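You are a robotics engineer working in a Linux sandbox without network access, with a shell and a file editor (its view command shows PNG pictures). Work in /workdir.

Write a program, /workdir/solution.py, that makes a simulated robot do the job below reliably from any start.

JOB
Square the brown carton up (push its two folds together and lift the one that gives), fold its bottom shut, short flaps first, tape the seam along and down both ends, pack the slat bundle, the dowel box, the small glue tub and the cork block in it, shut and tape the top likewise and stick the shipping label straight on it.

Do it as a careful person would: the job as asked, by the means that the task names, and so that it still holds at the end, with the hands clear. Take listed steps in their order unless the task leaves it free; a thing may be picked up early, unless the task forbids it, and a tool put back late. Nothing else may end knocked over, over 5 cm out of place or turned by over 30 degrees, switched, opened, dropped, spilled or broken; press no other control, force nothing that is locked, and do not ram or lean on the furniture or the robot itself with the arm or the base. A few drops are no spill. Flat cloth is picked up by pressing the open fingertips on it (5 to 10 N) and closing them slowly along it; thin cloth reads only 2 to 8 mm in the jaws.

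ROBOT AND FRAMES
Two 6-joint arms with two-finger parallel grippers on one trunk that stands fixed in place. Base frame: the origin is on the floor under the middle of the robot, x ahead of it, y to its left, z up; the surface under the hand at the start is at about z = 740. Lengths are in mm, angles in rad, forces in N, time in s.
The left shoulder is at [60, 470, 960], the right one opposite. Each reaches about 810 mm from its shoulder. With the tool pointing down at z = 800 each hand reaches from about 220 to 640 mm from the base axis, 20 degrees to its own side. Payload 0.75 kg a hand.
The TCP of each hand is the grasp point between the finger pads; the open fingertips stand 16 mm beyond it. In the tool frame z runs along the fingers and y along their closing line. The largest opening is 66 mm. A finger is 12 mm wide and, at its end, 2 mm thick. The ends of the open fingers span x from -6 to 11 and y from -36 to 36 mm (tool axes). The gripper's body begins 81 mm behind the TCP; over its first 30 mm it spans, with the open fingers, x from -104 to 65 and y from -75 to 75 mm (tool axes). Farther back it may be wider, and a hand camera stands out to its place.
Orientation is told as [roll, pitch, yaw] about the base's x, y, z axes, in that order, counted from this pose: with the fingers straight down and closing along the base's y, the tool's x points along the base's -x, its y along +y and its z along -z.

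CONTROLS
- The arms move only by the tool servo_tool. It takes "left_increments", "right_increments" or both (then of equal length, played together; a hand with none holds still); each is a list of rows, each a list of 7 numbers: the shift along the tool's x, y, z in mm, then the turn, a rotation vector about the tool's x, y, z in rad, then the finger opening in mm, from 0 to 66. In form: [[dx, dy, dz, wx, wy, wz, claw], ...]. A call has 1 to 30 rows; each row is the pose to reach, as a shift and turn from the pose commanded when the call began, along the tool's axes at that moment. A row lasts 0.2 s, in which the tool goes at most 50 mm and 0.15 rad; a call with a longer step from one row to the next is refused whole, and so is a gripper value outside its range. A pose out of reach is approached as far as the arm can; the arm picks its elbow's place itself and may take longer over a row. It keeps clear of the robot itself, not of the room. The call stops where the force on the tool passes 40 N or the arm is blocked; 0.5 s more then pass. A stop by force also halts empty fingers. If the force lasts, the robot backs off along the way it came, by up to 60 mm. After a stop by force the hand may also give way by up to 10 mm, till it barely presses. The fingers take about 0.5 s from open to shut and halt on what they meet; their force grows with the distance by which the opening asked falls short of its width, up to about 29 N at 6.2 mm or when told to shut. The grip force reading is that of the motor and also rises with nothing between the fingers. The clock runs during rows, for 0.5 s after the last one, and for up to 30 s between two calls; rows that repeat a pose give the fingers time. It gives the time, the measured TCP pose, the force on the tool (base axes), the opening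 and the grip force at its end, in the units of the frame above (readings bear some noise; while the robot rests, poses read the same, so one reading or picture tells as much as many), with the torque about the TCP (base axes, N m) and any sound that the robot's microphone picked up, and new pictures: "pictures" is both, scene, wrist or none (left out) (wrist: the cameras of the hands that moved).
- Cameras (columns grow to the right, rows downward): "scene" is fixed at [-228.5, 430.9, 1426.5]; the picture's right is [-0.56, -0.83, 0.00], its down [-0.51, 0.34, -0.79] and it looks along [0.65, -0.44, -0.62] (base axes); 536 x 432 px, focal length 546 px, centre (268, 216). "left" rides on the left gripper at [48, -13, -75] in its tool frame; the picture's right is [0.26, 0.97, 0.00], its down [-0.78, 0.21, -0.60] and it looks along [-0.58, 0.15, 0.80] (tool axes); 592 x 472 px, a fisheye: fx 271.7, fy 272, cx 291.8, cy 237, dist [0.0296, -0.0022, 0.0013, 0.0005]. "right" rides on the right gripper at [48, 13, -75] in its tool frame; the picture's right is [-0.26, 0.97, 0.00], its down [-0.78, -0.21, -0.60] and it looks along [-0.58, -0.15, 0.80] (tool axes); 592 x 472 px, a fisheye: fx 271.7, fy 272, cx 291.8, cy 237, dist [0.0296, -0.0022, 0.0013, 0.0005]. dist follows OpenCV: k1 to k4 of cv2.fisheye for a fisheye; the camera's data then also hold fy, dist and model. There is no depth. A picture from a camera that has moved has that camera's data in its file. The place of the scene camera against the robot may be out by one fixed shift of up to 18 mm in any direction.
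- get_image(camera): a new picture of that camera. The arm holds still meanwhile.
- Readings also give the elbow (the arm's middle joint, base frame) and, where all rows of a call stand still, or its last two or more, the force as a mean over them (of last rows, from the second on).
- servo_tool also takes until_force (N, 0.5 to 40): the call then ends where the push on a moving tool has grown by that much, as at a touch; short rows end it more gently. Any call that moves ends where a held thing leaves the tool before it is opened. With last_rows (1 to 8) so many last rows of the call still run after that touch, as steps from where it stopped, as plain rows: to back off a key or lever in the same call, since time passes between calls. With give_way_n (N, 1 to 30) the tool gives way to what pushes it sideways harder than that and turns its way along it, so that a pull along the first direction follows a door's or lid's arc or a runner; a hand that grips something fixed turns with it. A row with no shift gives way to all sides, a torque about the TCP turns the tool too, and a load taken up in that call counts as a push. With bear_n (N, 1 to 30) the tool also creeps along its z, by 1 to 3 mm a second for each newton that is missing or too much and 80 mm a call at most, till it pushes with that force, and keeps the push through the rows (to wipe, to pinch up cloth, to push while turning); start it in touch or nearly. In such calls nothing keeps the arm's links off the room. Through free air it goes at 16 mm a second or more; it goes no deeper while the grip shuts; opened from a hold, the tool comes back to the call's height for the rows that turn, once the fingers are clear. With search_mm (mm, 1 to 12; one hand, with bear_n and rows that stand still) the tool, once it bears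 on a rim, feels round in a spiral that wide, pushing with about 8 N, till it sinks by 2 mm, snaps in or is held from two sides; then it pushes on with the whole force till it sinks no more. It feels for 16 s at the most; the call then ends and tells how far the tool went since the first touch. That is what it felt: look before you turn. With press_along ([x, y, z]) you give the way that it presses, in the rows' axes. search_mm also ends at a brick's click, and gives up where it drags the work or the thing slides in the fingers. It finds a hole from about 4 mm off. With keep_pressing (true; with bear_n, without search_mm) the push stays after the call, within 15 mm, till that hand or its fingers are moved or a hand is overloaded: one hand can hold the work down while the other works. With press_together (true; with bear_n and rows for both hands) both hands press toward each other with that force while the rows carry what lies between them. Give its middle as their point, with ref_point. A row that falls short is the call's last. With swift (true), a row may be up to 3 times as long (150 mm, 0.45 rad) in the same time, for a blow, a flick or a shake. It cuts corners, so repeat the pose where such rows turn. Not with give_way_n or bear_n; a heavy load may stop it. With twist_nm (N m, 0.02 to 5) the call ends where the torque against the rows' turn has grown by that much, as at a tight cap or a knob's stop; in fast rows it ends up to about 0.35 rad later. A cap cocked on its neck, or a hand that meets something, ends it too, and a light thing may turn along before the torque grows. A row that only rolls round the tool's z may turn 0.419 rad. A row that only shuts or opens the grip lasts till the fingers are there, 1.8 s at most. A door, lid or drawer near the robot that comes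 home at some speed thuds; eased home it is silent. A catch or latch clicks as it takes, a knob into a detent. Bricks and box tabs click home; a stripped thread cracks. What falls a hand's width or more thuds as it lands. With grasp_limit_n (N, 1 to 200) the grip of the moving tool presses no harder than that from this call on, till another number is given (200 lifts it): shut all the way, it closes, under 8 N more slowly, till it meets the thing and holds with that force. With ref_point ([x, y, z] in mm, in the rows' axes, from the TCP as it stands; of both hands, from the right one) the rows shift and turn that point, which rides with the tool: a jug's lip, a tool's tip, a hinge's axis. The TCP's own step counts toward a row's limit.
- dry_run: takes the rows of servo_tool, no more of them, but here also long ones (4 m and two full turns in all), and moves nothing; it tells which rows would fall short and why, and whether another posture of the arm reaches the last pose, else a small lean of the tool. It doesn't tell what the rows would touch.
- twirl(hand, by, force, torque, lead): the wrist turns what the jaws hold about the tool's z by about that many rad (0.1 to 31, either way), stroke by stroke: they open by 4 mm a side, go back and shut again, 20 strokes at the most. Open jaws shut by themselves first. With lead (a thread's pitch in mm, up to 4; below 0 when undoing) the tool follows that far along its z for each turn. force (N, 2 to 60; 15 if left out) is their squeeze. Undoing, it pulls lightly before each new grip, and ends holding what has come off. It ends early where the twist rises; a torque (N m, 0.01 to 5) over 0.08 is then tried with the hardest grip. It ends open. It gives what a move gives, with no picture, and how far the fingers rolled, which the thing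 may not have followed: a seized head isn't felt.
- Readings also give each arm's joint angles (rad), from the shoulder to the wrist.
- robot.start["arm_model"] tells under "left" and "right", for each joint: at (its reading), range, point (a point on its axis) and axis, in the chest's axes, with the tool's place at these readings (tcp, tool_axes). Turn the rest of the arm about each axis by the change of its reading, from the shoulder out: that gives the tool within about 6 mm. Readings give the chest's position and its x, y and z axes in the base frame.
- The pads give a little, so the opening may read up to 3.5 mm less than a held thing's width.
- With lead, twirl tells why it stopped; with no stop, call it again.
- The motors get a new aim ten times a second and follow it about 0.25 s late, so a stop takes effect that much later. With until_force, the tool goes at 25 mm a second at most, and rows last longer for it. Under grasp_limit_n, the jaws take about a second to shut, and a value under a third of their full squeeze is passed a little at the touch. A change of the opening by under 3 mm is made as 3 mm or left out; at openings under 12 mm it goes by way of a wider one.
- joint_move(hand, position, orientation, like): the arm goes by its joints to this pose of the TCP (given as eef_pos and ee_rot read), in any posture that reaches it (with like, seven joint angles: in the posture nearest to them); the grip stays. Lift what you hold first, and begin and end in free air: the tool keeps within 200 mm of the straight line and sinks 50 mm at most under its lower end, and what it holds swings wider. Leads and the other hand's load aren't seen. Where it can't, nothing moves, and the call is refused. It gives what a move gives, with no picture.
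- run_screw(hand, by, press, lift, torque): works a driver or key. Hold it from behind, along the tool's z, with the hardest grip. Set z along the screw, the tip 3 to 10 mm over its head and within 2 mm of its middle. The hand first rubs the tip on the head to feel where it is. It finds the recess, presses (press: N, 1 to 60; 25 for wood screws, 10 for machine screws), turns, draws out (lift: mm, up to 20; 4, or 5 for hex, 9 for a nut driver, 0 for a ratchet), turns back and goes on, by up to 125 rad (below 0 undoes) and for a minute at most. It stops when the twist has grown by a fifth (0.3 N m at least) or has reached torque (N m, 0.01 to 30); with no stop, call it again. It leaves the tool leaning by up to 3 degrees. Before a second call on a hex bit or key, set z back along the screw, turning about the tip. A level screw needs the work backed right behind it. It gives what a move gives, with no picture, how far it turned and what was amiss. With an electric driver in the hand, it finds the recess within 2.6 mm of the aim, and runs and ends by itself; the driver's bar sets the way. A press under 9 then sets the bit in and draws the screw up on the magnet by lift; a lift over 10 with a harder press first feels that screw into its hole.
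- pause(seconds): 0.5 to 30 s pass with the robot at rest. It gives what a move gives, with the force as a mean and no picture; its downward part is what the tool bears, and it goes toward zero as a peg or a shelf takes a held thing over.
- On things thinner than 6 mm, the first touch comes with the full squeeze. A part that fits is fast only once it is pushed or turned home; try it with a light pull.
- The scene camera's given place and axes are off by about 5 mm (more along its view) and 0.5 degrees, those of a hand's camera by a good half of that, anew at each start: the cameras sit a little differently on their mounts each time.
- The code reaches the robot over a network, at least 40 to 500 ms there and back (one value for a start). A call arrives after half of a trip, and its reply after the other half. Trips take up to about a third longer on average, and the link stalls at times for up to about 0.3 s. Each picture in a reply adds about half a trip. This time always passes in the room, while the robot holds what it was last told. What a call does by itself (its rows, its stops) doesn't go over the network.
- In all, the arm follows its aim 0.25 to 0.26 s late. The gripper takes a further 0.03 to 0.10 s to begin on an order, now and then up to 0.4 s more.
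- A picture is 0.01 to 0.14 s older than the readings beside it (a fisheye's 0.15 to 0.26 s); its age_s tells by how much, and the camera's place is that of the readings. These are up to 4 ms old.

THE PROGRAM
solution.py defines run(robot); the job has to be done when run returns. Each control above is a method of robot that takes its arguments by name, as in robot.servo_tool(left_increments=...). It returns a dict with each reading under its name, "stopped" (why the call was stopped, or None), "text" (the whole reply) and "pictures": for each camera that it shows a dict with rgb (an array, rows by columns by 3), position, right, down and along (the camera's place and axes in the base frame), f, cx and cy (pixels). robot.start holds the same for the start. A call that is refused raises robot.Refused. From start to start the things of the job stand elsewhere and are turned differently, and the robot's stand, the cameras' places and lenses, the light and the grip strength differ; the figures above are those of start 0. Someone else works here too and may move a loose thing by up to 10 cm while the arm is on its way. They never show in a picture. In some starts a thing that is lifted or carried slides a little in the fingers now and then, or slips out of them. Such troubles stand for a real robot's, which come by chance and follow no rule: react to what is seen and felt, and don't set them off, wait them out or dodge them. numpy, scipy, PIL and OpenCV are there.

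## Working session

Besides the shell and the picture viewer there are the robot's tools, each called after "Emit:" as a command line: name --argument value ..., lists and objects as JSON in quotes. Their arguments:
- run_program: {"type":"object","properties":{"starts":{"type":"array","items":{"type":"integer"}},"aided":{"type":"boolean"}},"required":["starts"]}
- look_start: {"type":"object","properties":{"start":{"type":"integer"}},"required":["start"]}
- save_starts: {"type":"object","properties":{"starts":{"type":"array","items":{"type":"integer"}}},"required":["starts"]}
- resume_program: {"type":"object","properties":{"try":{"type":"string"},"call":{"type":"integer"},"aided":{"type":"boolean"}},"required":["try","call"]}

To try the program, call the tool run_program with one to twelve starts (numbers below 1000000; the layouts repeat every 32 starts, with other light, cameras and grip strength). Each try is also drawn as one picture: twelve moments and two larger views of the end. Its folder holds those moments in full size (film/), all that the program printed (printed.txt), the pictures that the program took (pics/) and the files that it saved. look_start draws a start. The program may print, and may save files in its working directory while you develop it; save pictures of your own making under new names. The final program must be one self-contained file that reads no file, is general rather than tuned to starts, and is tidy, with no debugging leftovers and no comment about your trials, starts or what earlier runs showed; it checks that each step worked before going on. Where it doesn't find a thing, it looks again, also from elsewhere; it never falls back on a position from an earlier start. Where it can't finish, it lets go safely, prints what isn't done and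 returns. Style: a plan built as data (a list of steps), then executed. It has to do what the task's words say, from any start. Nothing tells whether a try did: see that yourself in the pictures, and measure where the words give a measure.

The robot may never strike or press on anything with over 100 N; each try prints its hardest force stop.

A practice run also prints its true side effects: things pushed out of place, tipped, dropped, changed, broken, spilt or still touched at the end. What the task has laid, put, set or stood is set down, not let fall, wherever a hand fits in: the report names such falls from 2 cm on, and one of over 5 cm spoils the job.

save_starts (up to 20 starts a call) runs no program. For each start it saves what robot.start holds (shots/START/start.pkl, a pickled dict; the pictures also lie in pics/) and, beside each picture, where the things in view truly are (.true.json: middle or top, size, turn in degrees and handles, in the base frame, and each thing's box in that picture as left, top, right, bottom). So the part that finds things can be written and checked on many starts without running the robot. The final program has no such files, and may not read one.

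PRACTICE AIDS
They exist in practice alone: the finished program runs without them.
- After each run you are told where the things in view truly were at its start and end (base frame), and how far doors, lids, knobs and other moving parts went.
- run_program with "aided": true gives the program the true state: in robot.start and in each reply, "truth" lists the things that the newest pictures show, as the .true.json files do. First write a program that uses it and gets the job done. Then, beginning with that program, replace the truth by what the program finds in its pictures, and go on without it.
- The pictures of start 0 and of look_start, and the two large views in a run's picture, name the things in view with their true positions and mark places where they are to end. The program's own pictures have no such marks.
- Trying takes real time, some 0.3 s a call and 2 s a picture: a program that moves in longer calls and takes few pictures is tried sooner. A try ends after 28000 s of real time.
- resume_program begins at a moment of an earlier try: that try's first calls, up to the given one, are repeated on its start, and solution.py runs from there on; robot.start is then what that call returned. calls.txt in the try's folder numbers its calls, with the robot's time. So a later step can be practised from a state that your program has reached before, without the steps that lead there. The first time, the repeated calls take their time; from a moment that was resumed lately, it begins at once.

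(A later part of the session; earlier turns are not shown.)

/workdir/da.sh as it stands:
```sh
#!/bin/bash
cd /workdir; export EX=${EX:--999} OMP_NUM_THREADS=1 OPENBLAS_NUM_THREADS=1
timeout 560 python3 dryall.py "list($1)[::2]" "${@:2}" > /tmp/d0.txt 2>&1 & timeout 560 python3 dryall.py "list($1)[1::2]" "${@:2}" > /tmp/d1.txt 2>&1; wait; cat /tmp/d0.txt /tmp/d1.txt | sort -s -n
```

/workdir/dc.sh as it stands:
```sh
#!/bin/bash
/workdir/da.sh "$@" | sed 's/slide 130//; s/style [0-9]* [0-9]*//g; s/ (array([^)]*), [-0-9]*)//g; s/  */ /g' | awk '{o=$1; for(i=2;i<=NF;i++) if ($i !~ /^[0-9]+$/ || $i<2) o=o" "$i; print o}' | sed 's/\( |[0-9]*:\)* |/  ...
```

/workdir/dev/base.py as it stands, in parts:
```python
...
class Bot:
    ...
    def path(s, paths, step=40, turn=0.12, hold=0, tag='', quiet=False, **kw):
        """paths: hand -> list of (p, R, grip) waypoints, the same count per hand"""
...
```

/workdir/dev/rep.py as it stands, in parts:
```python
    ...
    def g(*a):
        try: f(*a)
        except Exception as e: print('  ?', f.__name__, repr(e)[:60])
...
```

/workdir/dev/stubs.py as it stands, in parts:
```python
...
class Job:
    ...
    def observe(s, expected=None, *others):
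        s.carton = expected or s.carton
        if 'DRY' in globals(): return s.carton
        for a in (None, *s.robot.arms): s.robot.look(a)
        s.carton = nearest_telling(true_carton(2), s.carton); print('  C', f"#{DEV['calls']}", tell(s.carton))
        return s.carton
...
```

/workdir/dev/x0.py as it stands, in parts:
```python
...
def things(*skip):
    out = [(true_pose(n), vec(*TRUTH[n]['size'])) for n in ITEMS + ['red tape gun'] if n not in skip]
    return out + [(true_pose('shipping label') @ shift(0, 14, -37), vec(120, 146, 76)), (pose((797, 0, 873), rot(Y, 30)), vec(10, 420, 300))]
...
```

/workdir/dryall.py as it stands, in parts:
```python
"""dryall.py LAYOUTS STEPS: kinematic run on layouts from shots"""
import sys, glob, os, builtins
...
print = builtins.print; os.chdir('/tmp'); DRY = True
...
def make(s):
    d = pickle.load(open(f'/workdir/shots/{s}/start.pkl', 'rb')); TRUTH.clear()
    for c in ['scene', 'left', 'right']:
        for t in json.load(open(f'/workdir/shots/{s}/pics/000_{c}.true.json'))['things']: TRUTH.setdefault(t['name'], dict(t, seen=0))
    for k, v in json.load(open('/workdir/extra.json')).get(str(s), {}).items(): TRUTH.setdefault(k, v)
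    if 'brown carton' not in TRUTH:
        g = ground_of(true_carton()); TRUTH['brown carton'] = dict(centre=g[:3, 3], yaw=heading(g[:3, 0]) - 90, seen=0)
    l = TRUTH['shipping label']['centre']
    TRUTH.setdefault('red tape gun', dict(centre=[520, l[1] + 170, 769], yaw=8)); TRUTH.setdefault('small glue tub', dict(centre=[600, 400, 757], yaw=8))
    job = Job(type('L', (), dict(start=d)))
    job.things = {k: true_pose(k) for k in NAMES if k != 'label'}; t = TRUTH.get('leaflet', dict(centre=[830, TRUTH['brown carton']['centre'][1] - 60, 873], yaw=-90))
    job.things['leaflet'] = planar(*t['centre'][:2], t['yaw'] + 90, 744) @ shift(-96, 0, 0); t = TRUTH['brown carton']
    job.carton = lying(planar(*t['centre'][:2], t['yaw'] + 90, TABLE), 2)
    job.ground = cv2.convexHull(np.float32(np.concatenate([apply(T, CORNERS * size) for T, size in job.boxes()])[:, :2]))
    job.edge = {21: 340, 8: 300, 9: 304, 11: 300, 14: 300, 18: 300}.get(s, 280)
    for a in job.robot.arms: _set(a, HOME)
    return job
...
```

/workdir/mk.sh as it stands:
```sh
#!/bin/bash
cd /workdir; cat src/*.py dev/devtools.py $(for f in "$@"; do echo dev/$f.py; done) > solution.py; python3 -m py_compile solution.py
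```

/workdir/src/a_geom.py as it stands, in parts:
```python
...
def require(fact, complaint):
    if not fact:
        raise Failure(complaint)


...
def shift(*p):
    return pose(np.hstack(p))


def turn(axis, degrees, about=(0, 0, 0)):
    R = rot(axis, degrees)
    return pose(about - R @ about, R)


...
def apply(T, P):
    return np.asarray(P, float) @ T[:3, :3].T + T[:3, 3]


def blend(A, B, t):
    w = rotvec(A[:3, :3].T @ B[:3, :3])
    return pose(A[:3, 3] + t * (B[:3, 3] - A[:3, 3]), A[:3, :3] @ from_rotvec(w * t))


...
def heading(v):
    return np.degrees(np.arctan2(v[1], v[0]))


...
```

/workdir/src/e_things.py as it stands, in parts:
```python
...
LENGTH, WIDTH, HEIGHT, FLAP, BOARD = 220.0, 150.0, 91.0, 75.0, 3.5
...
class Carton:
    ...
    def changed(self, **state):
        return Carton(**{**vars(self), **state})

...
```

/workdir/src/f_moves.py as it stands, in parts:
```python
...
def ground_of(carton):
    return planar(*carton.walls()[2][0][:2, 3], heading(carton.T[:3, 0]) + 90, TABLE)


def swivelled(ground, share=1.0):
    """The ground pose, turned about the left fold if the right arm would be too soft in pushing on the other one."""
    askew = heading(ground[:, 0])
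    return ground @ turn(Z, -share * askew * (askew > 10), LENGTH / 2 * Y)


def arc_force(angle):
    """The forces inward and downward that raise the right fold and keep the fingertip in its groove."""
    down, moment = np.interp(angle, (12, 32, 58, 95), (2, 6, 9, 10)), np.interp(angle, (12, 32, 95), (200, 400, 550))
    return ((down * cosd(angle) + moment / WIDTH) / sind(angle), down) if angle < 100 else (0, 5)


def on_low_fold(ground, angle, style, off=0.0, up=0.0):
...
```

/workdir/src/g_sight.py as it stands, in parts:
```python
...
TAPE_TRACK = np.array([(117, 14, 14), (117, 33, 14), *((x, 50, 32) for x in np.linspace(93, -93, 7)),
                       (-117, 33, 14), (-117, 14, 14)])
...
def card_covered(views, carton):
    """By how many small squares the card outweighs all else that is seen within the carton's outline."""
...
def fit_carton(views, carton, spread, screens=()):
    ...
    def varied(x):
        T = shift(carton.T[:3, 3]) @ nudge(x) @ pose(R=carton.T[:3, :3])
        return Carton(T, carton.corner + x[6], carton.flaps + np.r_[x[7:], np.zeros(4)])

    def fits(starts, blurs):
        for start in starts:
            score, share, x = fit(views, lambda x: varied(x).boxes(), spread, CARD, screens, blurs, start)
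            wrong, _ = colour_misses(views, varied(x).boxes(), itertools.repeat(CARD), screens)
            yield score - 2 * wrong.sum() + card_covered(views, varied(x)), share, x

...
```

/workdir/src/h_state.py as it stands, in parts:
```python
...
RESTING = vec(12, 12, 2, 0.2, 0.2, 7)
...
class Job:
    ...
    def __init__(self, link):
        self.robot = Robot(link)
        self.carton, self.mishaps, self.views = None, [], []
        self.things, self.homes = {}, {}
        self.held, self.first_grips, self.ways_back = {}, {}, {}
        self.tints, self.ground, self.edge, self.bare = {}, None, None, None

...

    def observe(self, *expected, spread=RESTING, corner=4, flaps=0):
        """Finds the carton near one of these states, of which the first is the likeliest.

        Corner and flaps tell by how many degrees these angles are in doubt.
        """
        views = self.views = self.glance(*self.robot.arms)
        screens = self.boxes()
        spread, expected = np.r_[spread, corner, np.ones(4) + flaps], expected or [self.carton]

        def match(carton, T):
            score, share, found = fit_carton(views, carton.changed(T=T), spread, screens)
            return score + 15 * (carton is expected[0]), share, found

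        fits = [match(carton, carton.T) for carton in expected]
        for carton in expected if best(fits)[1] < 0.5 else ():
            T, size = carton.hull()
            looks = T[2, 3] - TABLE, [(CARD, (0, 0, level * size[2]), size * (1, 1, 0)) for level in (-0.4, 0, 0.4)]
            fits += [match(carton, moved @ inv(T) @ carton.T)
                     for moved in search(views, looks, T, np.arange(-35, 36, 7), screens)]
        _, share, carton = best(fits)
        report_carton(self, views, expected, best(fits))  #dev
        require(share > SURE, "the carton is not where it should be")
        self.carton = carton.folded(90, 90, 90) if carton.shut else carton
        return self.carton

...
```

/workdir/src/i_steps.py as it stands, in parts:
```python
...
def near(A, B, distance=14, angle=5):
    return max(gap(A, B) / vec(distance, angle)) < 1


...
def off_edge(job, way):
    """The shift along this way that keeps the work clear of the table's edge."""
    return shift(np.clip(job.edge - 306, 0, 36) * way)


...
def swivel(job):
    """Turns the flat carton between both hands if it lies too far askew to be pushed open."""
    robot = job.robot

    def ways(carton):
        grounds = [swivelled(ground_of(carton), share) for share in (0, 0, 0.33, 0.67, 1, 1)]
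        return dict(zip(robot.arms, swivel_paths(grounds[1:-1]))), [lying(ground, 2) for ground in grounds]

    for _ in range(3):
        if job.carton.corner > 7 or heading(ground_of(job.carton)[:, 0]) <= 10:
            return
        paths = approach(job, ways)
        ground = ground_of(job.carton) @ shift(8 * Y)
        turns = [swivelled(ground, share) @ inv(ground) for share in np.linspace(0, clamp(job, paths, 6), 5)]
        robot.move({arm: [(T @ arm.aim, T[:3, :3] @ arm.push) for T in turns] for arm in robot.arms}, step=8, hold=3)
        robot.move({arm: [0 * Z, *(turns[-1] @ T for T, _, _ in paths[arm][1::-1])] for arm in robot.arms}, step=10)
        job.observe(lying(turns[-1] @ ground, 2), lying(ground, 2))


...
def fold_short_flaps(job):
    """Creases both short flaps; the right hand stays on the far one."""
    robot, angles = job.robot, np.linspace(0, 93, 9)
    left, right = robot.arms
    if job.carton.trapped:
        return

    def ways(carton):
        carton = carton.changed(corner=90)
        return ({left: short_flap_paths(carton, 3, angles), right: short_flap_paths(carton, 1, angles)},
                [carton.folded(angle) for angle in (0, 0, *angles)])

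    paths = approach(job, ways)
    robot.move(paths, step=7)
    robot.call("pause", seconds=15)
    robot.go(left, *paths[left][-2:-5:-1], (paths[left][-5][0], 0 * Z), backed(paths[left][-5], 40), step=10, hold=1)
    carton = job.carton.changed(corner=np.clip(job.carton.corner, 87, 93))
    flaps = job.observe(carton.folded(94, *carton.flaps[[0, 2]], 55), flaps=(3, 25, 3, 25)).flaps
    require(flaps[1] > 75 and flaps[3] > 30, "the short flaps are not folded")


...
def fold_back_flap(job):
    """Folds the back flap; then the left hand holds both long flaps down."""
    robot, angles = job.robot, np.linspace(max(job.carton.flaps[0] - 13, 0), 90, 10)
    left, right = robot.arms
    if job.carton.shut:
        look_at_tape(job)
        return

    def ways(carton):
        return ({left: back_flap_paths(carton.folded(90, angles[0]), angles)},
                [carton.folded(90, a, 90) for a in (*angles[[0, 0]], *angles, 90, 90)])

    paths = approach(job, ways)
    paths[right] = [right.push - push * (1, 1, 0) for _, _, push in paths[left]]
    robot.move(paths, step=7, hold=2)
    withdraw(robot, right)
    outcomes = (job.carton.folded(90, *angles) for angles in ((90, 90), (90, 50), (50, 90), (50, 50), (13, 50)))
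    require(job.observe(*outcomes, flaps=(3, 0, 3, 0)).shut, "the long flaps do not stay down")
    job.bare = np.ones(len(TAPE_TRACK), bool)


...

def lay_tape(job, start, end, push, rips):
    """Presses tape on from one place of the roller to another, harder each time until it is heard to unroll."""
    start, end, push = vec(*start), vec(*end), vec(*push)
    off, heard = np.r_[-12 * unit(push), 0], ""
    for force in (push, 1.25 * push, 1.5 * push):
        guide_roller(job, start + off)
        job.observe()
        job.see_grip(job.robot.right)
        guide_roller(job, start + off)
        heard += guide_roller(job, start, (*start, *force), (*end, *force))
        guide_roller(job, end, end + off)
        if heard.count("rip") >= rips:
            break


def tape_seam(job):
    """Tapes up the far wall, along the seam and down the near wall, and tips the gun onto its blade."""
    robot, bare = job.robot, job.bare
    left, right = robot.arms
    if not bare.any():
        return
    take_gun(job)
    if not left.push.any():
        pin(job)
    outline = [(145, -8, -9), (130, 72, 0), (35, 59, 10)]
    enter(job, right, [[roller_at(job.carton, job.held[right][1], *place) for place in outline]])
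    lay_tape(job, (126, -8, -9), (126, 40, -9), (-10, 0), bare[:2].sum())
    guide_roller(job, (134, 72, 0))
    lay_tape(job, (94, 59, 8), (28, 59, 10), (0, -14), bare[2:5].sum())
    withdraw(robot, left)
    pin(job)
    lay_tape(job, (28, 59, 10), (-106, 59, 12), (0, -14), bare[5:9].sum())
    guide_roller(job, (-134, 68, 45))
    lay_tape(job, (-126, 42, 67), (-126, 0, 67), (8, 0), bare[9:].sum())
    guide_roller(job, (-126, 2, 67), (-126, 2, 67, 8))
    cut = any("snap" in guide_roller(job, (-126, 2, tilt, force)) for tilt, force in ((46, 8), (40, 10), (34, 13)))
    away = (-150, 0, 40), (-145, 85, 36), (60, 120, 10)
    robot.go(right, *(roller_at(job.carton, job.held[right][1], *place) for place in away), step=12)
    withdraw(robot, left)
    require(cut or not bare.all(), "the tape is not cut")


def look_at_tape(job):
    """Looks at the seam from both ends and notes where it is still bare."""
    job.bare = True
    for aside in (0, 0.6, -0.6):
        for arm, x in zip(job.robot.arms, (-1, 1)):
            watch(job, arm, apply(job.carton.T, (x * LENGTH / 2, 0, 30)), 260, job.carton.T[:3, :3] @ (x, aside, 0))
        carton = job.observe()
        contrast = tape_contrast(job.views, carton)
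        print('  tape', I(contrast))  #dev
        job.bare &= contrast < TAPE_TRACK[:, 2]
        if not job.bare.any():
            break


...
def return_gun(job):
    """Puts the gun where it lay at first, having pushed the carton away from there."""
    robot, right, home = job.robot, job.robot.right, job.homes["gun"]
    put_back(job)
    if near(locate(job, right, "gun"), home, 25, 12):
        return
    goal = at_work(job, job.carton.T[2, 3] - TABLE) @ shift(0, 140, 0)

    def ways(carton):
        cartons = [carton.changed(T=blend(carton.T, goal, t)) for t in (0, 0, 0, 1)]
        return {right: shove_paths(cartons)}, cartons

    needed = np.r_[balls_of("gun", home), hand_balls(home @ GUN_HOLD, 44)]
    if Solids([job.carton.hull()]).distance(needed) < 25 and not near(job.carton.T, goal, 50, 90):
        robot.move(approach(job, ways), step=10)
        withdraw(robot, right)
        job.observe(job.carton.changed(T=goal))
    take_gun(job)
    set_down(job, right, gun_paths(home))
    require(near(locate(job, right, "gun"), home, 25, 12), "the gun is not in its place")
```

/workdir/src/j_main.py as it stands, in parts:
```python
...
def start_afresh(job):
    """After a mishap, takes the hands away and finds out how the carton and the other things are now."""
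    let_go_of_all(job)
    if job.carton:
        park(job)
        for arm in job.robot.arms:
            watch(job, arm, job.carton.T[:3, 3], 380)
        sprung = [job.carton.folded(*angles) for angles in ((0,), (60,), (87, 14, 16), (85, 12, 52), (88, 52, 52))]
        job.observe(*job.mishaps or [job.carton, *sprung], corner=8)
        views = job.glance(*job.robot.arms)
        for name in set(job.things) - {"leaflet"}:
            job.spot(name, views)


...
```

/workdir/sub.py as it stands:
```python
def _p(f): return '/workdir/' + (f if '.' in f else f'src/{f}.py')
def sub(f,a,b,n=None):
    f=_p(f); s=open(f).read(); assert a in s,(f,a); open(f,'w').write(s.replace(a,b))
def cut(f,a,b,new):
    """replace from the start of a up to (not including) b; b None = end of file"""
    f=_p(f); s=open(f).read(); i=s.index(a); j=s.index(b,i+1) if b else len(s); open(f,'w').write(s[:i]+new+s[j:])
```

```bash
cd /workdir; rm -rf /tmp/src_094; cp -r src /tmp/src_094; mkdir -p bak; cp -r src bak/src_094; cat > /tmp/e.py <<'EOF'
import sys; sys.path.insert(0, '/workdir')
from sub import *
# 1 silhouette only between hypotheses
sub('g_sight', "yield score - 2 * wrong.sum() + card_covered(views, varied(x)), share, x", "yield score - 2 * wrong.sum(), share, x")
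sub('h_state', "def observe(self, *expected, spread=RESTING, corner=4, flaps=0):", "def observe(self, *expected, spread=RESTING, corner=4, flaps=0, outline=0.0):")
sub('h_state', "Corner and flaps tell by how many degrees these angles are in doubt.", "Corner and flaps tell by how many degrees these angles are in doubt, and outline how much the silhouette counts.")
sub('h_state', "return score + 15 * (carton is expected[0]), share, found", "return score + 15 * (carton is expected[0]) + (outline and outline * card_covered(views, found)), share, found")
sub('j_main', "job.observe(*job.mishaps or [job.carton, *sprung], corner=8)", "job.observe(*job.mishaps or [job.carton, *sprung], corner=8, outline=0.5)")
# 2
sub('i_steps', "np.clip(job.edge - 306, 0, 36)", "np.clip(job.edge - 285, 0, 36)")
sub('dryall.py', "{21: 340, 8: 300,", "{21: 340, 29: 316, 8: 300,")
# 3
cut('f_moves', "def swivelled(", "def arc_force", '''def swivelled(ground, share=1.0):
    """The ground pose, taken this share of the way to where the carton can be pushed open.

    The right arm is too soft to push on a fold that lies far askew, and the flaps have to rise clear of the platform.
    """
    askew = heading(ground[:, 0])
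    turned = ground @ turn(Z, -askew * (askew > 10), LENGTH / 2 * Y)
    nearest = apply(turned, [(-HEIGHT / 2 - FLAP, y, 0) for y in (LENGTH / 2, -LENGTH / 2 - WIDTH)])[:, 0].min()
    return blend(ground, shift((215 - nearest) * (nearest < 195) * X) @ turned, share)


''')
sub('i_steps', '"""Turns the flat carton between both hands if it lies too far askew to be pushed open."""', '"""Moves the flat carton between both hands if it cannot be pushed open where it lies."""')
sub('i_steps', "if job.carton.corner > 7 or heading(ground_of(job.carton)[:, 0]) <= 10:", "if job.carton.corner > 7 or near(swivelled(ground_of(job.carton)), ground_of(job.carton)):")
# 4
sub('h_state', "self.tints, self.ground, self.edge, self.bare = {}, None, None, None", "self.tints, self.ground, self.edge = {}, None, None\n        self.bare = np.ones(len(TAPE_TRACK), bool)")
sub('i_steps', '''    require(job.observe(*outcomes, flaps=(3, 0, 3, 0)).shut, "the long flaps do not stay down")
    job.bare = np.ones(len(TAPE_TRACK), bool)
''', '''    require(job.observe(*outcomes, flaps=(3, 0, 3, 0)).shut, "the long flaps do not stay down")
''')
sub('i_steps', '''    if job.carton.trapped:
        return

    def ways(carton):
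        carton = carton.changed(corner=90)''', '''    if job.carton.trapped:
        return
    job.bare[:] = True

    def ways(carton):
        carton = carton.changed(corner=90)''')
sub('i_steps', "def lay_tape(job, start, end, push, rips):", "def lay_tape(job, start, end, push, places):")
sub('i_steps', '''        if heard.count("rip") >= rips:
            break
''', '''        if heard.count("rip") >= job.bare[places].sum():
            break
    if heard.count("rip") - heard.count("snap") >= job.bare[places].sum():
        job.bare[places] = False
''')
sub('i_steps', "robot, bare = job.robot, job.bare\n", "robot, bare = job.robot, job.bare.copy()\n")
sub('i_steps', "bare[:2].sum())", "np.s_[:2])")
sub('i_steps', "bare[2:5].sum())", "np.s_[2:5])")
sub('i_steps', "bare[5:9].sum())", "np.s_[5:9])")
sub('i_steps', "bare[9:].sum())", "np.s_[9:])")
sub('i_steps', '''    """Looks at the seam from both ends and notes where it is still bare."""
    job.bare = True
''', '''    """Looks at the seam from both ends and notes where it is still bare; on the shaded walls hearing counts too."""
    job.bare[2:9] = True
''')
# 5
sub('i_steps', "home, 25, 12)", "home, 25, 20)")
EOF
python3 /tmp/e.py; ./mk.sh rep y1; ./dc.sh 'range(32)'
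```

```text
0 |2: slide |5: 0 0 |12:
1 |1: spot gun 9.1 |5: 0 0 |7: spot tub 8.0 |12:
2 |1: spot slat 8.0 spot gun 10.0 |5: 0 0 |12:
3 |1: spot gun 5.3 |5: 0 0 |12:
4 |1: spot slat 8.0 |5: 0 0 |8: spot cork 8.0 |12:
5 |1: spot slat 8.0 spot gun 2.3 |5: 0 0 |12:
6 |1: spot slat 8.0 spot gun 2.1 |5: 0 0 |12:
7 |1: spot gun 1.5 |5: 0 0 |8: spot cork 8.0 |12:
8 |5: 0 0 |12:
9 |1: spot slat 2.3 spot gun 10.0 |5: 0 0 |12:
10 |1: spot gun 10.0 |2: slide |5: 0 0 |12:
11 |1: spot slat 8.0 spot gun 9.5 |5: 0 0 |8: spot cork 8.0 |12:
12 |5: spot slat 8.0 0 0 |12:
13 |1: spot slat 7.0 spot gun 10.0 |5: 0 0 |12:
14 |1: spot gun 1.5 |5: 0 0 |8: spot cork 8.0 |12:
15 |1: spot gun 9.7 |5: 0 0 |7: spot tub 8.0 |12:
16 |1: spot dowel 8.0 spot gun 10.0 |5: 0 0 |12:
17 |1: spot gun 10.0 |2: slide |5: 0 0 |12:
18 |1: spot slat 7.0 spot gun 8.3 |5: 0 0 |12:
19 |1: spot tub 8.0 |2: slide 1 |5: 0 0 |12:
20 |1: spot tub 8.0 spot gun 10.0 |5: 0 0 |12:
21 |1: spot slat -2.0 |5: 0 0 |10: HANDS CLOSE bare HANDS CLOSE bare |12:
22 |1: spot tub 8.0 spot gun 0.8 |5: 0 0 |12:
23 |1: spot tub 8.0 |5: 0 0 |12:
24 |1: spot gun 10.0 |5: spot slat 8.0 0 0 |12:
25 |5: 0 0 |12:
26 |1: spot cork 8.0 |5: 0 0 |12:
27 |1: spot gun 10.0 |5: spot slat 8.0 0 0 |12:
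28 |5: 0 0 |12:
29 |1: spot dowel 5.8 |5: 0 0 |10: HANDS CLOSE bare HANDS CLOSE bare |12:
30 |1: spot gun 10.0 |5: 0 0 |7: spot tub 8.0 |12:
31 |1: spot gun 10.0 |5: 0 0 |12:
```

```bash
cd /workdir; ./da.sh '[19,20,21,29,10]' | cut -c1-900
```

```text
10 |1:   spot gun 10.0 (array([ 530., -290.]), -15) 6 10 |2: 18   slide 210 17 5 |3: 6 16 18 15 8 20 20 10 20 19 |4: 11 |5: 10 0 0 |6: 10 3 3 |7: 10 6 6 |8: 10 4 4 |9: 20 6 5 16 20 20 8 20 20 10 20 20 |10: 10 20 15 19 |11: 20 18 |12: 19 8 9
19 |1:   style 35 0   spot tub 8.0 (array([585., 240.]), 0) 10 10 |2: 18   slide 210 17 1 |3: 6 16 18 15 6 20 20 8 20 19 |4: 11 |5: 10 0 0 |6: 10 3 3 |7: 10 6 6 |8: 10 4 4 |9: 20 6 5 16 20 20 7 20 20 8 20 20 |10: 10 20 20 19 |11: 20 18 |12:
20 |1:   style 35 0   spot tub 8.0 (array([460., 365.]), 90) 10 10   spot gun 10.0 (array([ 580., -390.]), 45) 7 10 |2: 19   slide 130 17 7 |3: 6 16 18 15 8 20 20 10 20 19 |4: 11 |5: 10 0 0 |6: 10 3 3 |7: 10 6 6 |8: 10 4 4 |9: 20 6 5 16 20 20 8 20 20 10 20 20 |10: 10 20 20 19 |11: 20 18 |12: 8 10
21 |1:   style 35 0   spot slat -2.0 (array([610., 140.]), 135) 10 9 |2:   slide 130 17 19 |3: 6 17 18 15 6 20 20 8 20 19 |4: 11 |5: 9 0 0 |6: 10 3 3 |7: 10 6 6 |8: 10 4 4 |9: 20 6 5 16 20 20 7 20 20 8 20 20 |10: 10 20 13 10 HANDS CLOSE 8 bare 8 HANDS CLOSE 8 bare 30 |11: 20 9 |12:
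29 |1:   style 35 0   spot dowel 5.8 (array([610., 140.]), 135) 10 9 |2:   slide 130 17 18 |3: 6 17 18 15 6 20 20 8 20 19 |4: 11 |5: 10 0 0 |6: 10 3 3 |7: 10 6 6 |8: 10 4 4 |9: 20 6 5 16 20 20 7 20 20 8 20 20 |10: 10 20 8 10 HANDS CLOSE 8 bare 8 HANDS CLOSE 8 bare 30 |11: 20 14 |12:
```

```bash
cd /workdir; cat > /tmp/oe.py <<'EOF'
for s in range(32):
    job = make(s); g = ground_of(job.carton)
    P = apply(g, [(-121, 110, 0), (-121, -260, 0)])
    builtins.print(s, g[:2, 3].round(), round(heading(g[:, 0])), P[:, :2].round().ravel(), 'gun', job.things['gun'][:2, 3].round(), 'feeder', job.things['feeder'][:2, 3].round(), round(heading(job.things['feeder'][:, 0])))
sys.exit()
EOF
OE="$(cat /tmp/oe.py)" python3 dryall.py '[]'; EX=6 V=1 python3 dryall.py '[19]' 2 | tail -30 | cut -c1-200
```

```text
0 [425.  41.] 18 [ 276.  108.  390. -244.] gun [ 489. -379.] feeder [ 438. -535.] -85
1 [426. 124.] 32 [ 265.  153.  461. -161.] gun [ 483. -215.] feeder [ 642. -399.] -91
2 [406.  92.] -14 [ 315.  228.  226. -131.] gun [ 518. -211.] feeder [ 396. -437.] -116
3 [429.  84.] -26 [368. 236. 206. -97.] gun [ 460. -231.] feeder [ 393. -426.] -65
4 [415.  90.] -4 [ 302.  208.  276. -161.] gun [ 520. -285.] feeder [ 478. -455.] -86
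5 [445. 234.] 14 [301. 311. 390. -48.] gun [ 609. -200.] feeder [ 610. -351.] -93
6 [432. 159.] -6 [323. 281. 284. -87.] gun [ 520. -194.] feeder [ 482. -364.] -117
7 [483. 125.] 0 [ 362.  235.  362. -135.] gun [ 520. -225.] feeder [ 543. -395.] -90
8 [500.  38.] -23 [ 431.  186.  288. -155.] gun [ 512. -306.] feeder [ 552. -498.] -68
9 [516. -37.] -2 [ 399.   77.  386. -293.] gun [ 509. -398.] feeder [ 534. -564.] -117
10 [330.  74.] -5 [ 219.  194.  187. -174.] gun [ 448. -270.] feeder [ 503. -483.] -92
11 [483.  25.] 0 [ 362.  135.  362. -235.] gun [ 520. -325.] feeder [ 543. -495.] -90
12 [487.  77.] -2 [ 370.  191.  358. -179.] gun [ 520. -325.] feeder [ 543. -495.] -90
13 [416. 151.] -8 [311. 277. 260. -90.] gun [ 469. -195.] feeder [ 449. -406.] -127
14 [451. 176.] -3 [336. 292. 317. -77.] gun [ 520. -225.] feeder [ 543. -395.] -90
15 [433.  75.] 0 [ 312.  185.  312. -185.] gun [ 462. -291.] feeder [ 493. -445.] -90
16 [353. 137.] -7 [ 246.  261.  201. -106.] gun [ 447. -185.] feeder [ 404. -354.] -95
17 [403.  99.] 21 [ 251.  158.  383. -187.] gun [ 531. -237.] feeder [ 394. -417.] -116
18 [468. 197.] -16 [381. 336. 281. -20.] gun [ 542. -156.] feeder [ 489. -360.] -89
19 [320. -34.] -7 [ 213.   90.  168. -277.] gun [ 496. -402.] feeder [ 509. -571.] -83
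20 [359.  31.] -15 [ 271.  169.  175. -189.] gun [ 440. -283.] feeder [ 329. -475.] -97
21 [463.   4.] 8 [ 328.   96.  379. -270.] gun [ 571. -373.] feeder [ 631. -584.] -91
22 [442. 113.] -5 [ 331.  233.  299. -135.] gun [ 462. -241.] feeder [ 493. -395.] -90
23 [344. 122.] 7 [ 210.  216.  256. -151.] gun [ 520. -257.] feeder [ 477. -427.] -95
24 [433.  25.] 0 [ 312.  135.  312. -235.] gun [ 462. -341.] feeder [ 493. -495.] -90
25 [406.  24.] 7 [ 272.  118.  318. -249.] gun [ 513. -339.] feeder [ 409. -521.] -107
26 [369.  65.] 19 [ 219.  130.  339. -220.] gun [ 520. -299.] feeder [ 542. -469.] -90
27 [410. 186.] 6 [278. 283. 317. -85.] gun [ 499. -170.] feeder [ 545. -418.] -120
28 [443.  93.] -22 [ 372.  240.  233. -103.] gun [ 520. -254.] feeder [ 532. -424.] -98
29 [434.  49.] 5 [ 304.  148.  336. -221.] gun [ 520. -312.] feeder [ 520. -482.] -56
30 [436. 163.] 24 [ 281.  214.  431. -124.] gun [ 566. -226.] feeder [ 481. -422.] -86
31 [410.  58.] 20 [ 259.  120.  385. -228.] gun [ 492. -278.] feeder [ 649. -482.] -67
19
|2:
  pick 18.3 l0 r3
  slide 210
  pick 16.6 l0 r0
  style 35 0
  spot tub 8.0 (array([585., 240.]), 0)
  pick 10.0 l0
  pick 10.0 l0
  pick 1.0 l17
left [-99, -99, -99, -99, -99, -99, -99, -99, -99, -99, -99, -99, -99, -99, -99, -99]
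  ease [43, 24, 42, 44, 45, 46, 39, 45]
  dist [13, 2, 25, 25, 25, 25, 25, 94]
  ball 2 1 [ 170. -134.  849.   12.] [-15.  64. -93.]
  hands [264, 231, 192, 203, 247, 312, 316, 335]
```

```bash
cd /workdir; sed -i 's/shift((215 - nearest) \* (nearest < 195) \* X)/shift((235 - nearest) * (nearest < 195) * X)/' src/f_moves.py; ./mk.sh rep y1; ./da.sh '[19,20,10]' | cut -c1-500
```

```text
10 |1:   spot gun 8.3 (array([ 555., -290.]), -15) 6 10 |2: 18   slide 210 17 5 |3: 6 16 18 15 7 20 20 10 20 19 |4: 11 |5: 10 0 0 |6: 10 3 3 |7: 10 6 6 |8: 10 4 4 |9: 20 6 5 16 20 20 7 20 20 8 20 20 |10: 10 20 14 19 |11: 20 18 |12: 19 7 9
19 |1:   style 35 0   spot tub 8.0 (array([585., 240.]), 0) 10 10 |2: 18   slide 130 11 5 |3: 6 16 18 15 6 20 20 8 20 19 |4: 11 |5: 10 0 0 |6: 10 3 3 |7: 10 6 6 |8: 10 4 4 |9: 20 6 5 16 20 20 7 20 20 8 20 20 |10: 10 20 20 19 |11: 20 18 |12:
20 |1:   style 35 0   spot tub 8.0 (array([460., 365.]), 90) 10 10   spot gun 10.0 (array([ 580., -390.]), 45) 7 10 |2: 19   slide 130 17 14 |3: 6 16 18 15 8 20 20 10 20 19 |4: 11 |5: 10 0 0 |6: 10 3 3 |7: 10 6 6 |8: 10 4 4 |9: 20 6 5 16 20 20 8 20 20 10 20 20 |10: 10 20 20 19 |11: 20 18 |12: 8 10
```

Emit:
run_program --starts '[115,116,106,125,117,126,96,97,98,99,100,103]' --aided true

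```text
start 115: the program ran to its end; ended at 1623 s after 781 calls; force stops 1, the hardest at 40 N; side effects: none; picture: runs/095_start115/film.png
truly, at the start (base frame, mm): brown carton middle [320.0, -34.0, 742.0], turned -97.0 degrees; slat bundle middle [457.0, 171.0, 755.0], turned -9.0 degrees; brown carton inside top [281.0, -29.0, 818.0], turned -97.0 degrees; dowel box middle [517.0, 351.0, 757.0], turned -57.0 degrees; small glue tub middle [559.0, 32.0, 757.0], turned -53.0 degrees; cork block middle [354.0, 304.0, 754.0], turned -82.0 degrees; shipping label middle [509.0, -571.0, 815.0], turned -83.0 degrees; brown carton back wall middle [301.0, -182.0, 751.0], turned to 178.0 degrees (shut 90.0, open 0.0); brown carton back top flap middle [385.0, -193.0, 751.0], turned to 0.0 degrees (shut 90.0, open 0.0); brown carton back bottom flap middle [218.0, -172.0, 751.0], turned to 0.0 degrees (shut 90.0, open 0.0); brown carton front top flap middle [403.0, -44.0, 742.0], turned to 0.0 degrees (shut 90.0, open 0.0); brown carton left wall middle [325.0, 1.0, 748.0], turned to 2.0 degrees (shut 90.0, open 0.0); brown carton left bottom flap middle [245.0, 11.0, 748.0], turned to 0.0 degrees (shut 90.0, open 0.0); brown carton left top flap middle [404.0, -9.0, 748.0], turned to 0.0 degrees (shut 90.0, open 0.0); brown carton front bottom flap middle [237.0, -23.0, 742.0], turned to 0.0 degrees (shut 90.0, open 0.0); red tape gun middle [496.0, -402.0, 769.0], turned -1.0 degrees
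truly, at the end (base frame, mm): brown carton middle [351.0, -117.0, 787.0], turned 144.0 degrees; shipping label middle [380.0, -84.0, 835.0], turned 55.0 degrees; red tape gun middle [502.0, -408.0, 769.0], turned -12.0 degrees; label feeder middle [534.0, -568.0, 777.0], turned -83.0 degrees; brown carton front top flap middle [374.0, -86.0, 833.0], turned to 90.1 degrees (shut 90.0, open 0.0); brown carton left top flap middle [453.0, -97.0, 829.0], turned to 89.8 degrees (shut 90.0, open 0.0); brown carton left wall middle [485.0, -118.0, 787.0], turned to 88.0 degrees (shut 90.0, open 0.0); brown carton back top flap middle [415.0, -20.0, 833.0], turned to 90.1 degrees (shut 90.0, open 0.0)
truly, parts that move: brown carton back wall turns from 90 (shut) to 0 (open) degrees: 178 at the start, 45 to 178 on the way, 92 at the end; brown carton back top flap turns from 90 (shut) to 0 (open) degrees: 0 at the start, -2.7 to 90.3 on the way, 90.1 at the end; brown carton back bottom flap turns from 90 (shut) to 0 (open) degrees: 0 at the start, -7.5 to 90.3 on the way, 90 at the end; brown carton front top flap turns from 90 (shut) to 0 (open) degrees: 0 at the start, -0.4 to 90.3 on the way, 90.1 at the end; brown carton left wall turns from 90 (shut) to 0 (open) degrees: 2 at the start, 2 to 135 on the way, 88 at the end; brown carton left bottom flap turns from 90 (shut) to 0 (open) degrees: 0 at the start, 0 to 96.9 on the way, 89.7 at the end; brown carton left top flap turns from 90 (shut) to 0 (open) degrees: 0 at the start, 0 to 97.8 on the way, 89.8 at the end; brown carton front bottom flap turns from 90 (shut) to 0 (open) degrees: 0 at the start, -1.5 to 90.3 on the way, 90 at the end

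start 116: the program ran to its end; ended at 1599 s after 818 calls; force stops 2, the hardest at 43 N; side effects: none; picture: runs/095_start116/film.png
truly, at the start (base frame, mm): brown carton middle [359.0, 31.0, 742.0], turned -105.0 degrees; slat bundle middle [279.0, 285.0, 755.0], turned -89.0 degrees; brown carton inside top [320.0, 41.0, 818.0], turned -105.0 degrees; dowel box middle [607.0, 399.0, 757.0], turned 48.0 degrees; small glue tub middle [503.0, 197.0, 757.0], turned 47.0 degrees; cork block middle [592.0, 205.0, 754.0], turned -82.0 degrees; shipping label middle [329.0, -475.0, 815.0], turned -97.0 degrees; brown carton back bottom flap middle [239.0, -92.0, 751.0], turned to 0.0 degrees (shut 90.0, open 0.0); brown carton back wall middle [320.0, -114.0, 751.0], turned to 178.0 degrees (shut 90.0, open 0.0); brown carton front bottom flap middle [278.0, 53.0, 742.0], turned to 0.0 degrees (shut 90.0, open 0.0); brown carton left bottom flap middle [291.0, 86.0, 748.0], turned to 0.0 degrees (shut 90.0, open 0.0); brown carton left wall middle [368.0, 65.0, 748.0], turned to 2.0 degrees (shut 90.0, open 0.0); brown carton back top flap middle [401.0, -135.0, 751.0], turned to 0.0 degrees (shut 90.0, open 0.0); brown carton front top flap middle [440.0, 10.0, 742.0], turned to 0.0 degrees (shut 90.0, open 0.0); brown carton left top flap middle [445.0, 44.0, 748.0], turned to 0.0 degrees (shut 90.0, open 0.0); red tape gun middle [440.0, -283.0, 769.0], turned -3.0 degrees
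truly, at the end (base frame, mm): brown carton middle [342.0, -106.0, 787.0], turned 140.0 degrees; cork block middle [404.0, -93.0, 795.0], turned -130.0 degrees; shipping label middle [329.0, -475.0, 815.0], turned -97.0 degrees; red tape gun middle [590.0, -382.0, 769.0], turned 47.0 degrees; brown carton right top flap middle [334.0, 2.0, 831.0], turned to 87.9 degrees (shut 90.0, open 0.0); brown carton back top flap middle [419.0, -9.0, 856.0], turned to 52.3 degrees (shut 90.0, open 0.0); brown carton front top flap middle [361.0, -82.0, 856.0], turned to 52.4 degrees (shut 90.0, open 0.0); brown carton right wall middle [304.0, 26.0, 787.0], turned to 88.8 degrees (shut 90.0, open 0.0); brown carton back wall middle [438.0, 14.0, 787.0], turned to 91.2 degrees (shut 90.0, open 0.0); brown carton left top flap middle [446.0, -94.0, 831.0], turned to 87.9 degrees (shut 90.0, open 0.0); label feeder middle [355.0, -478.0, 777.0], turned -97.0 degrees; brown carton left wall middle [476.0, -118.0, 787.0], turned to 88.8 degrees (shut 90.0, open 0.0)
truly, parts that move: brown carton back bottom flap turns from 90 (shut) to 0 (open) degrees: 0 at the start, -6.9 to 90.3 on the way, 90 at the end; brown carton back wall turns from 90 (shut) to 0 (open) degrees: 178 at the start, 45 to 178 on the way, 91.2 at the end; brown carton front bottom flap turns from 90 (shut) to 0 (open) degrees: 0 at the start, -1.5 to 90.3 on the way, 90 at the end; brown carton left bottom flap turns from 90 (shut) to 0 (open) degrees: 0 at the start, 0 to 92.2 on the way, 89.7 at the end; brown carton left wall turns from 90 (shut) to 0 (open) degrees: 2 at the start, 2 to 135 on the way, 88.8 at the end; brown carton back top flap turns from 90 (shut) to 0 (open) degrees: 0 at the start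, -3.4 to 90.3 on the way, 52.3 at the end; brown carton front top flap turns from 90 (shut) to 0 (open) degrees: 0 at the start, -1.3 to 90.3 on the way, 52.4 at the end; brown carton left top flap turns from 90 (shut) to 0 (open) degrees: 0 at the start, -0.4 to 98.2 on the way, 87.9 at the end

start 106: the program ran to its end; ended at 1590 s after 785 calls; force stops 1, the hardest at 40 N; side effects: none; picture: runs/095_start106/film.png
truly, at the start (base frame, mm): brown carton middle [330.0, 74.0, 742.0], turned -95.0 degrees; slat bundle middle [370.0, 307.0, 755.0], turned 158.0 degrees; brown carton inside top [290.0, 78.0, 818.0], turned -95.0 degrees; dowel box middle [331.0, 418.0, 757.0], turned -168.0 degrees; small glue tub middle [510.0, 393.0, 757.0], turned -55.0 degrees; cork block middle [574.0, 178.0, 754.0], turned 155.0 degrees; shipping label middle [503.0, -483.0, 815.0], turned -92.0 degrees; brown carton back wall middle [317.0, -75.0, 751.0], turned to 178.0 degrees (shut 90.0, open 0.0); brown carton back top flap middle [400.0, -82.0, 751.0], turned to 0.0 degrees (shut 90.0, open 0.0); brown carton back bottom flap middle [233.0, -68.0, 751.0], turned to 0.0 degrees (shut 90.0, open 0.0); brown carton front top flap middle [413.0, 67.0, 742.0], turned to 0.0 degrees (shut 90.0, open 0.0); brown carton left wall middle [333.0, 109.0, 748.0], turned to 2.0 degrees (shut 90.0, open 0.0); brown carton left top flap middle [412.0, 103.0, 748.0], turned to 0.0 degrees (shut 90.0, open 0.0); brown carton front bottom flap middle [246.0, 81.0, 742.0], turned to 0.0 degrees (shut 90.0, open 0.0); brown carton left bottom flap middle [253.0, 116.0, 748.0], turned to 0.0 degrees (shut 90.0, open 0.0); red tape gun middle [448.0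, -270.0, 769.0], turned 16.0 degrees
truly, at the end (base frame, mm): brown carton middle [434.0, -17.0, 787.0], turned 147.0 degrees; brown carton inside top [476.0, 47.0, 748.0], turned 147.0 degrees; shipping label middle [457.0, 20.0, 835.0], turned 58.0 degrees; label feeder middle [529.0, -484.0, 777.0], turned -92.0 degrees; red tape gun middle [449.0, -271.0, 769.0], turned 12.0 degrees; brown carton right top flap middle [413.0, 91.0, 829.0], turned to 89.8 degrees (shut 90.0, open 0.0); brown carton right wall middle [380.0, 111.0, 787.0], turned to 87.4 degrees (shut 90.0, open 0.0); brown carton back top flap middle [492.0, 83.0, 833.0], turned to 90.1 degrees (shut 90.0, open 0.0); brown carton back wall middle [513.0, 115.0, 787.0], turned to 92.6 degrees (shut 90.0, open 0.0)
truly, parts that move: brown carton back wall turns from 90 (shut) to 0 (open) degrees: 178 at the start, 45 to 178 on the way, 92.6 at the end; brown carton back top flap turns from 90 (shut) to 0 (open) degrees: 0 at the start, -3.3 to 90.3 on the way, 90.1 at the end; brown carton back bottom flap turns from 90 (shut) to 0 (open) degrees: 0 at the start, -6 to 90.3 on the way, 90 at the end; brown carton front top flap turns from 90 (shut) to 0 (open) degrees: 0 at the start, -0.4 to 90.3 on the way, 90.1 at the end; brown carton left wall turns from 90 (shut) to 0 (open) degrees: 2 at the start, 2 to 135 on the way, 87.4 at the end; brown carton left top flap turns from 90 (shut) to 0 (open) degrees: 0 at the start, 0 to 95.1 on the way, 89.8 at the end; brown carton front bottom flap turns from 90 (shut) to 0 (open) degrees: 0 at the start, -1.5 to 90.3 on the way, 90 at the end; brown carton left bottom flap turns from 90 (shut) to 0 (open) degrees: 0 at the start, 0 to 94.2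 on the way, 89.7 at the end

start 125: the program ran to its end; ended at 1932 s after 994 calls; force stops 0; side effects: none; picture: runs/095_start125/film.png
truly, at the start (base frame, mm): brown carton middle [434.0, 49.0, 742.0], turned -85.0 degrees; slat bundle middle [601.0, 235.0, 755.0], turned -178.0 degrees; brown carton inside top [395.0, 46.0, 818.0], turned -85.0 degrees; dowel box middle [449.0, 251.0, 757.0], turned -52.0 degrees; small glue tub middle [623.0, 342.0, 757.0], turned -123.0 degrees; cork block middle [516.0, 387.0, 754.0], turned -1.0 degrees; shipping label middle [520.0, -482.0, 815.0], turned -56.0 degrees; brown carton back bottom flap middle [363.0, -107.0, 751.0], turned to 0.0 degrees (shut 90.0, open 0.0); brown carton back wall middle [447.0, -100.0, 751.0], turned to 178.0 degrees (shut 90.0, open 0.0); brown carton front bottom flap middle [351.0, 43.0, 742.0], turned to 0.0 degrees (shut 90.0, open 0.0); brown carton left bottom flap middle [352.0, 78.0, 748.0], turned to 0.0 degrees (shut 90.0, open 0.0); brown carton left wall middle [432.0, 84.0, 748.0], turned to 2.0 degrees (shut 90.0, open 0.0); brown carton back top flap middle [530.0, -93.0, 751.0], turned to 0.0 degrees (shut 90.0, open 0.0); brown carton front top flap middle [518.0, 56.0, 742.0], turned to 0.0 degrees (shut 90.0, open 0.0); brown carton left top flap middle [511.0, 91.0, 748.0], turned to 0.0 degrees (shut 90.0, open 0.0); red tape gun middle [563.0, -278.0, 769.0], turned -2.0 degrees
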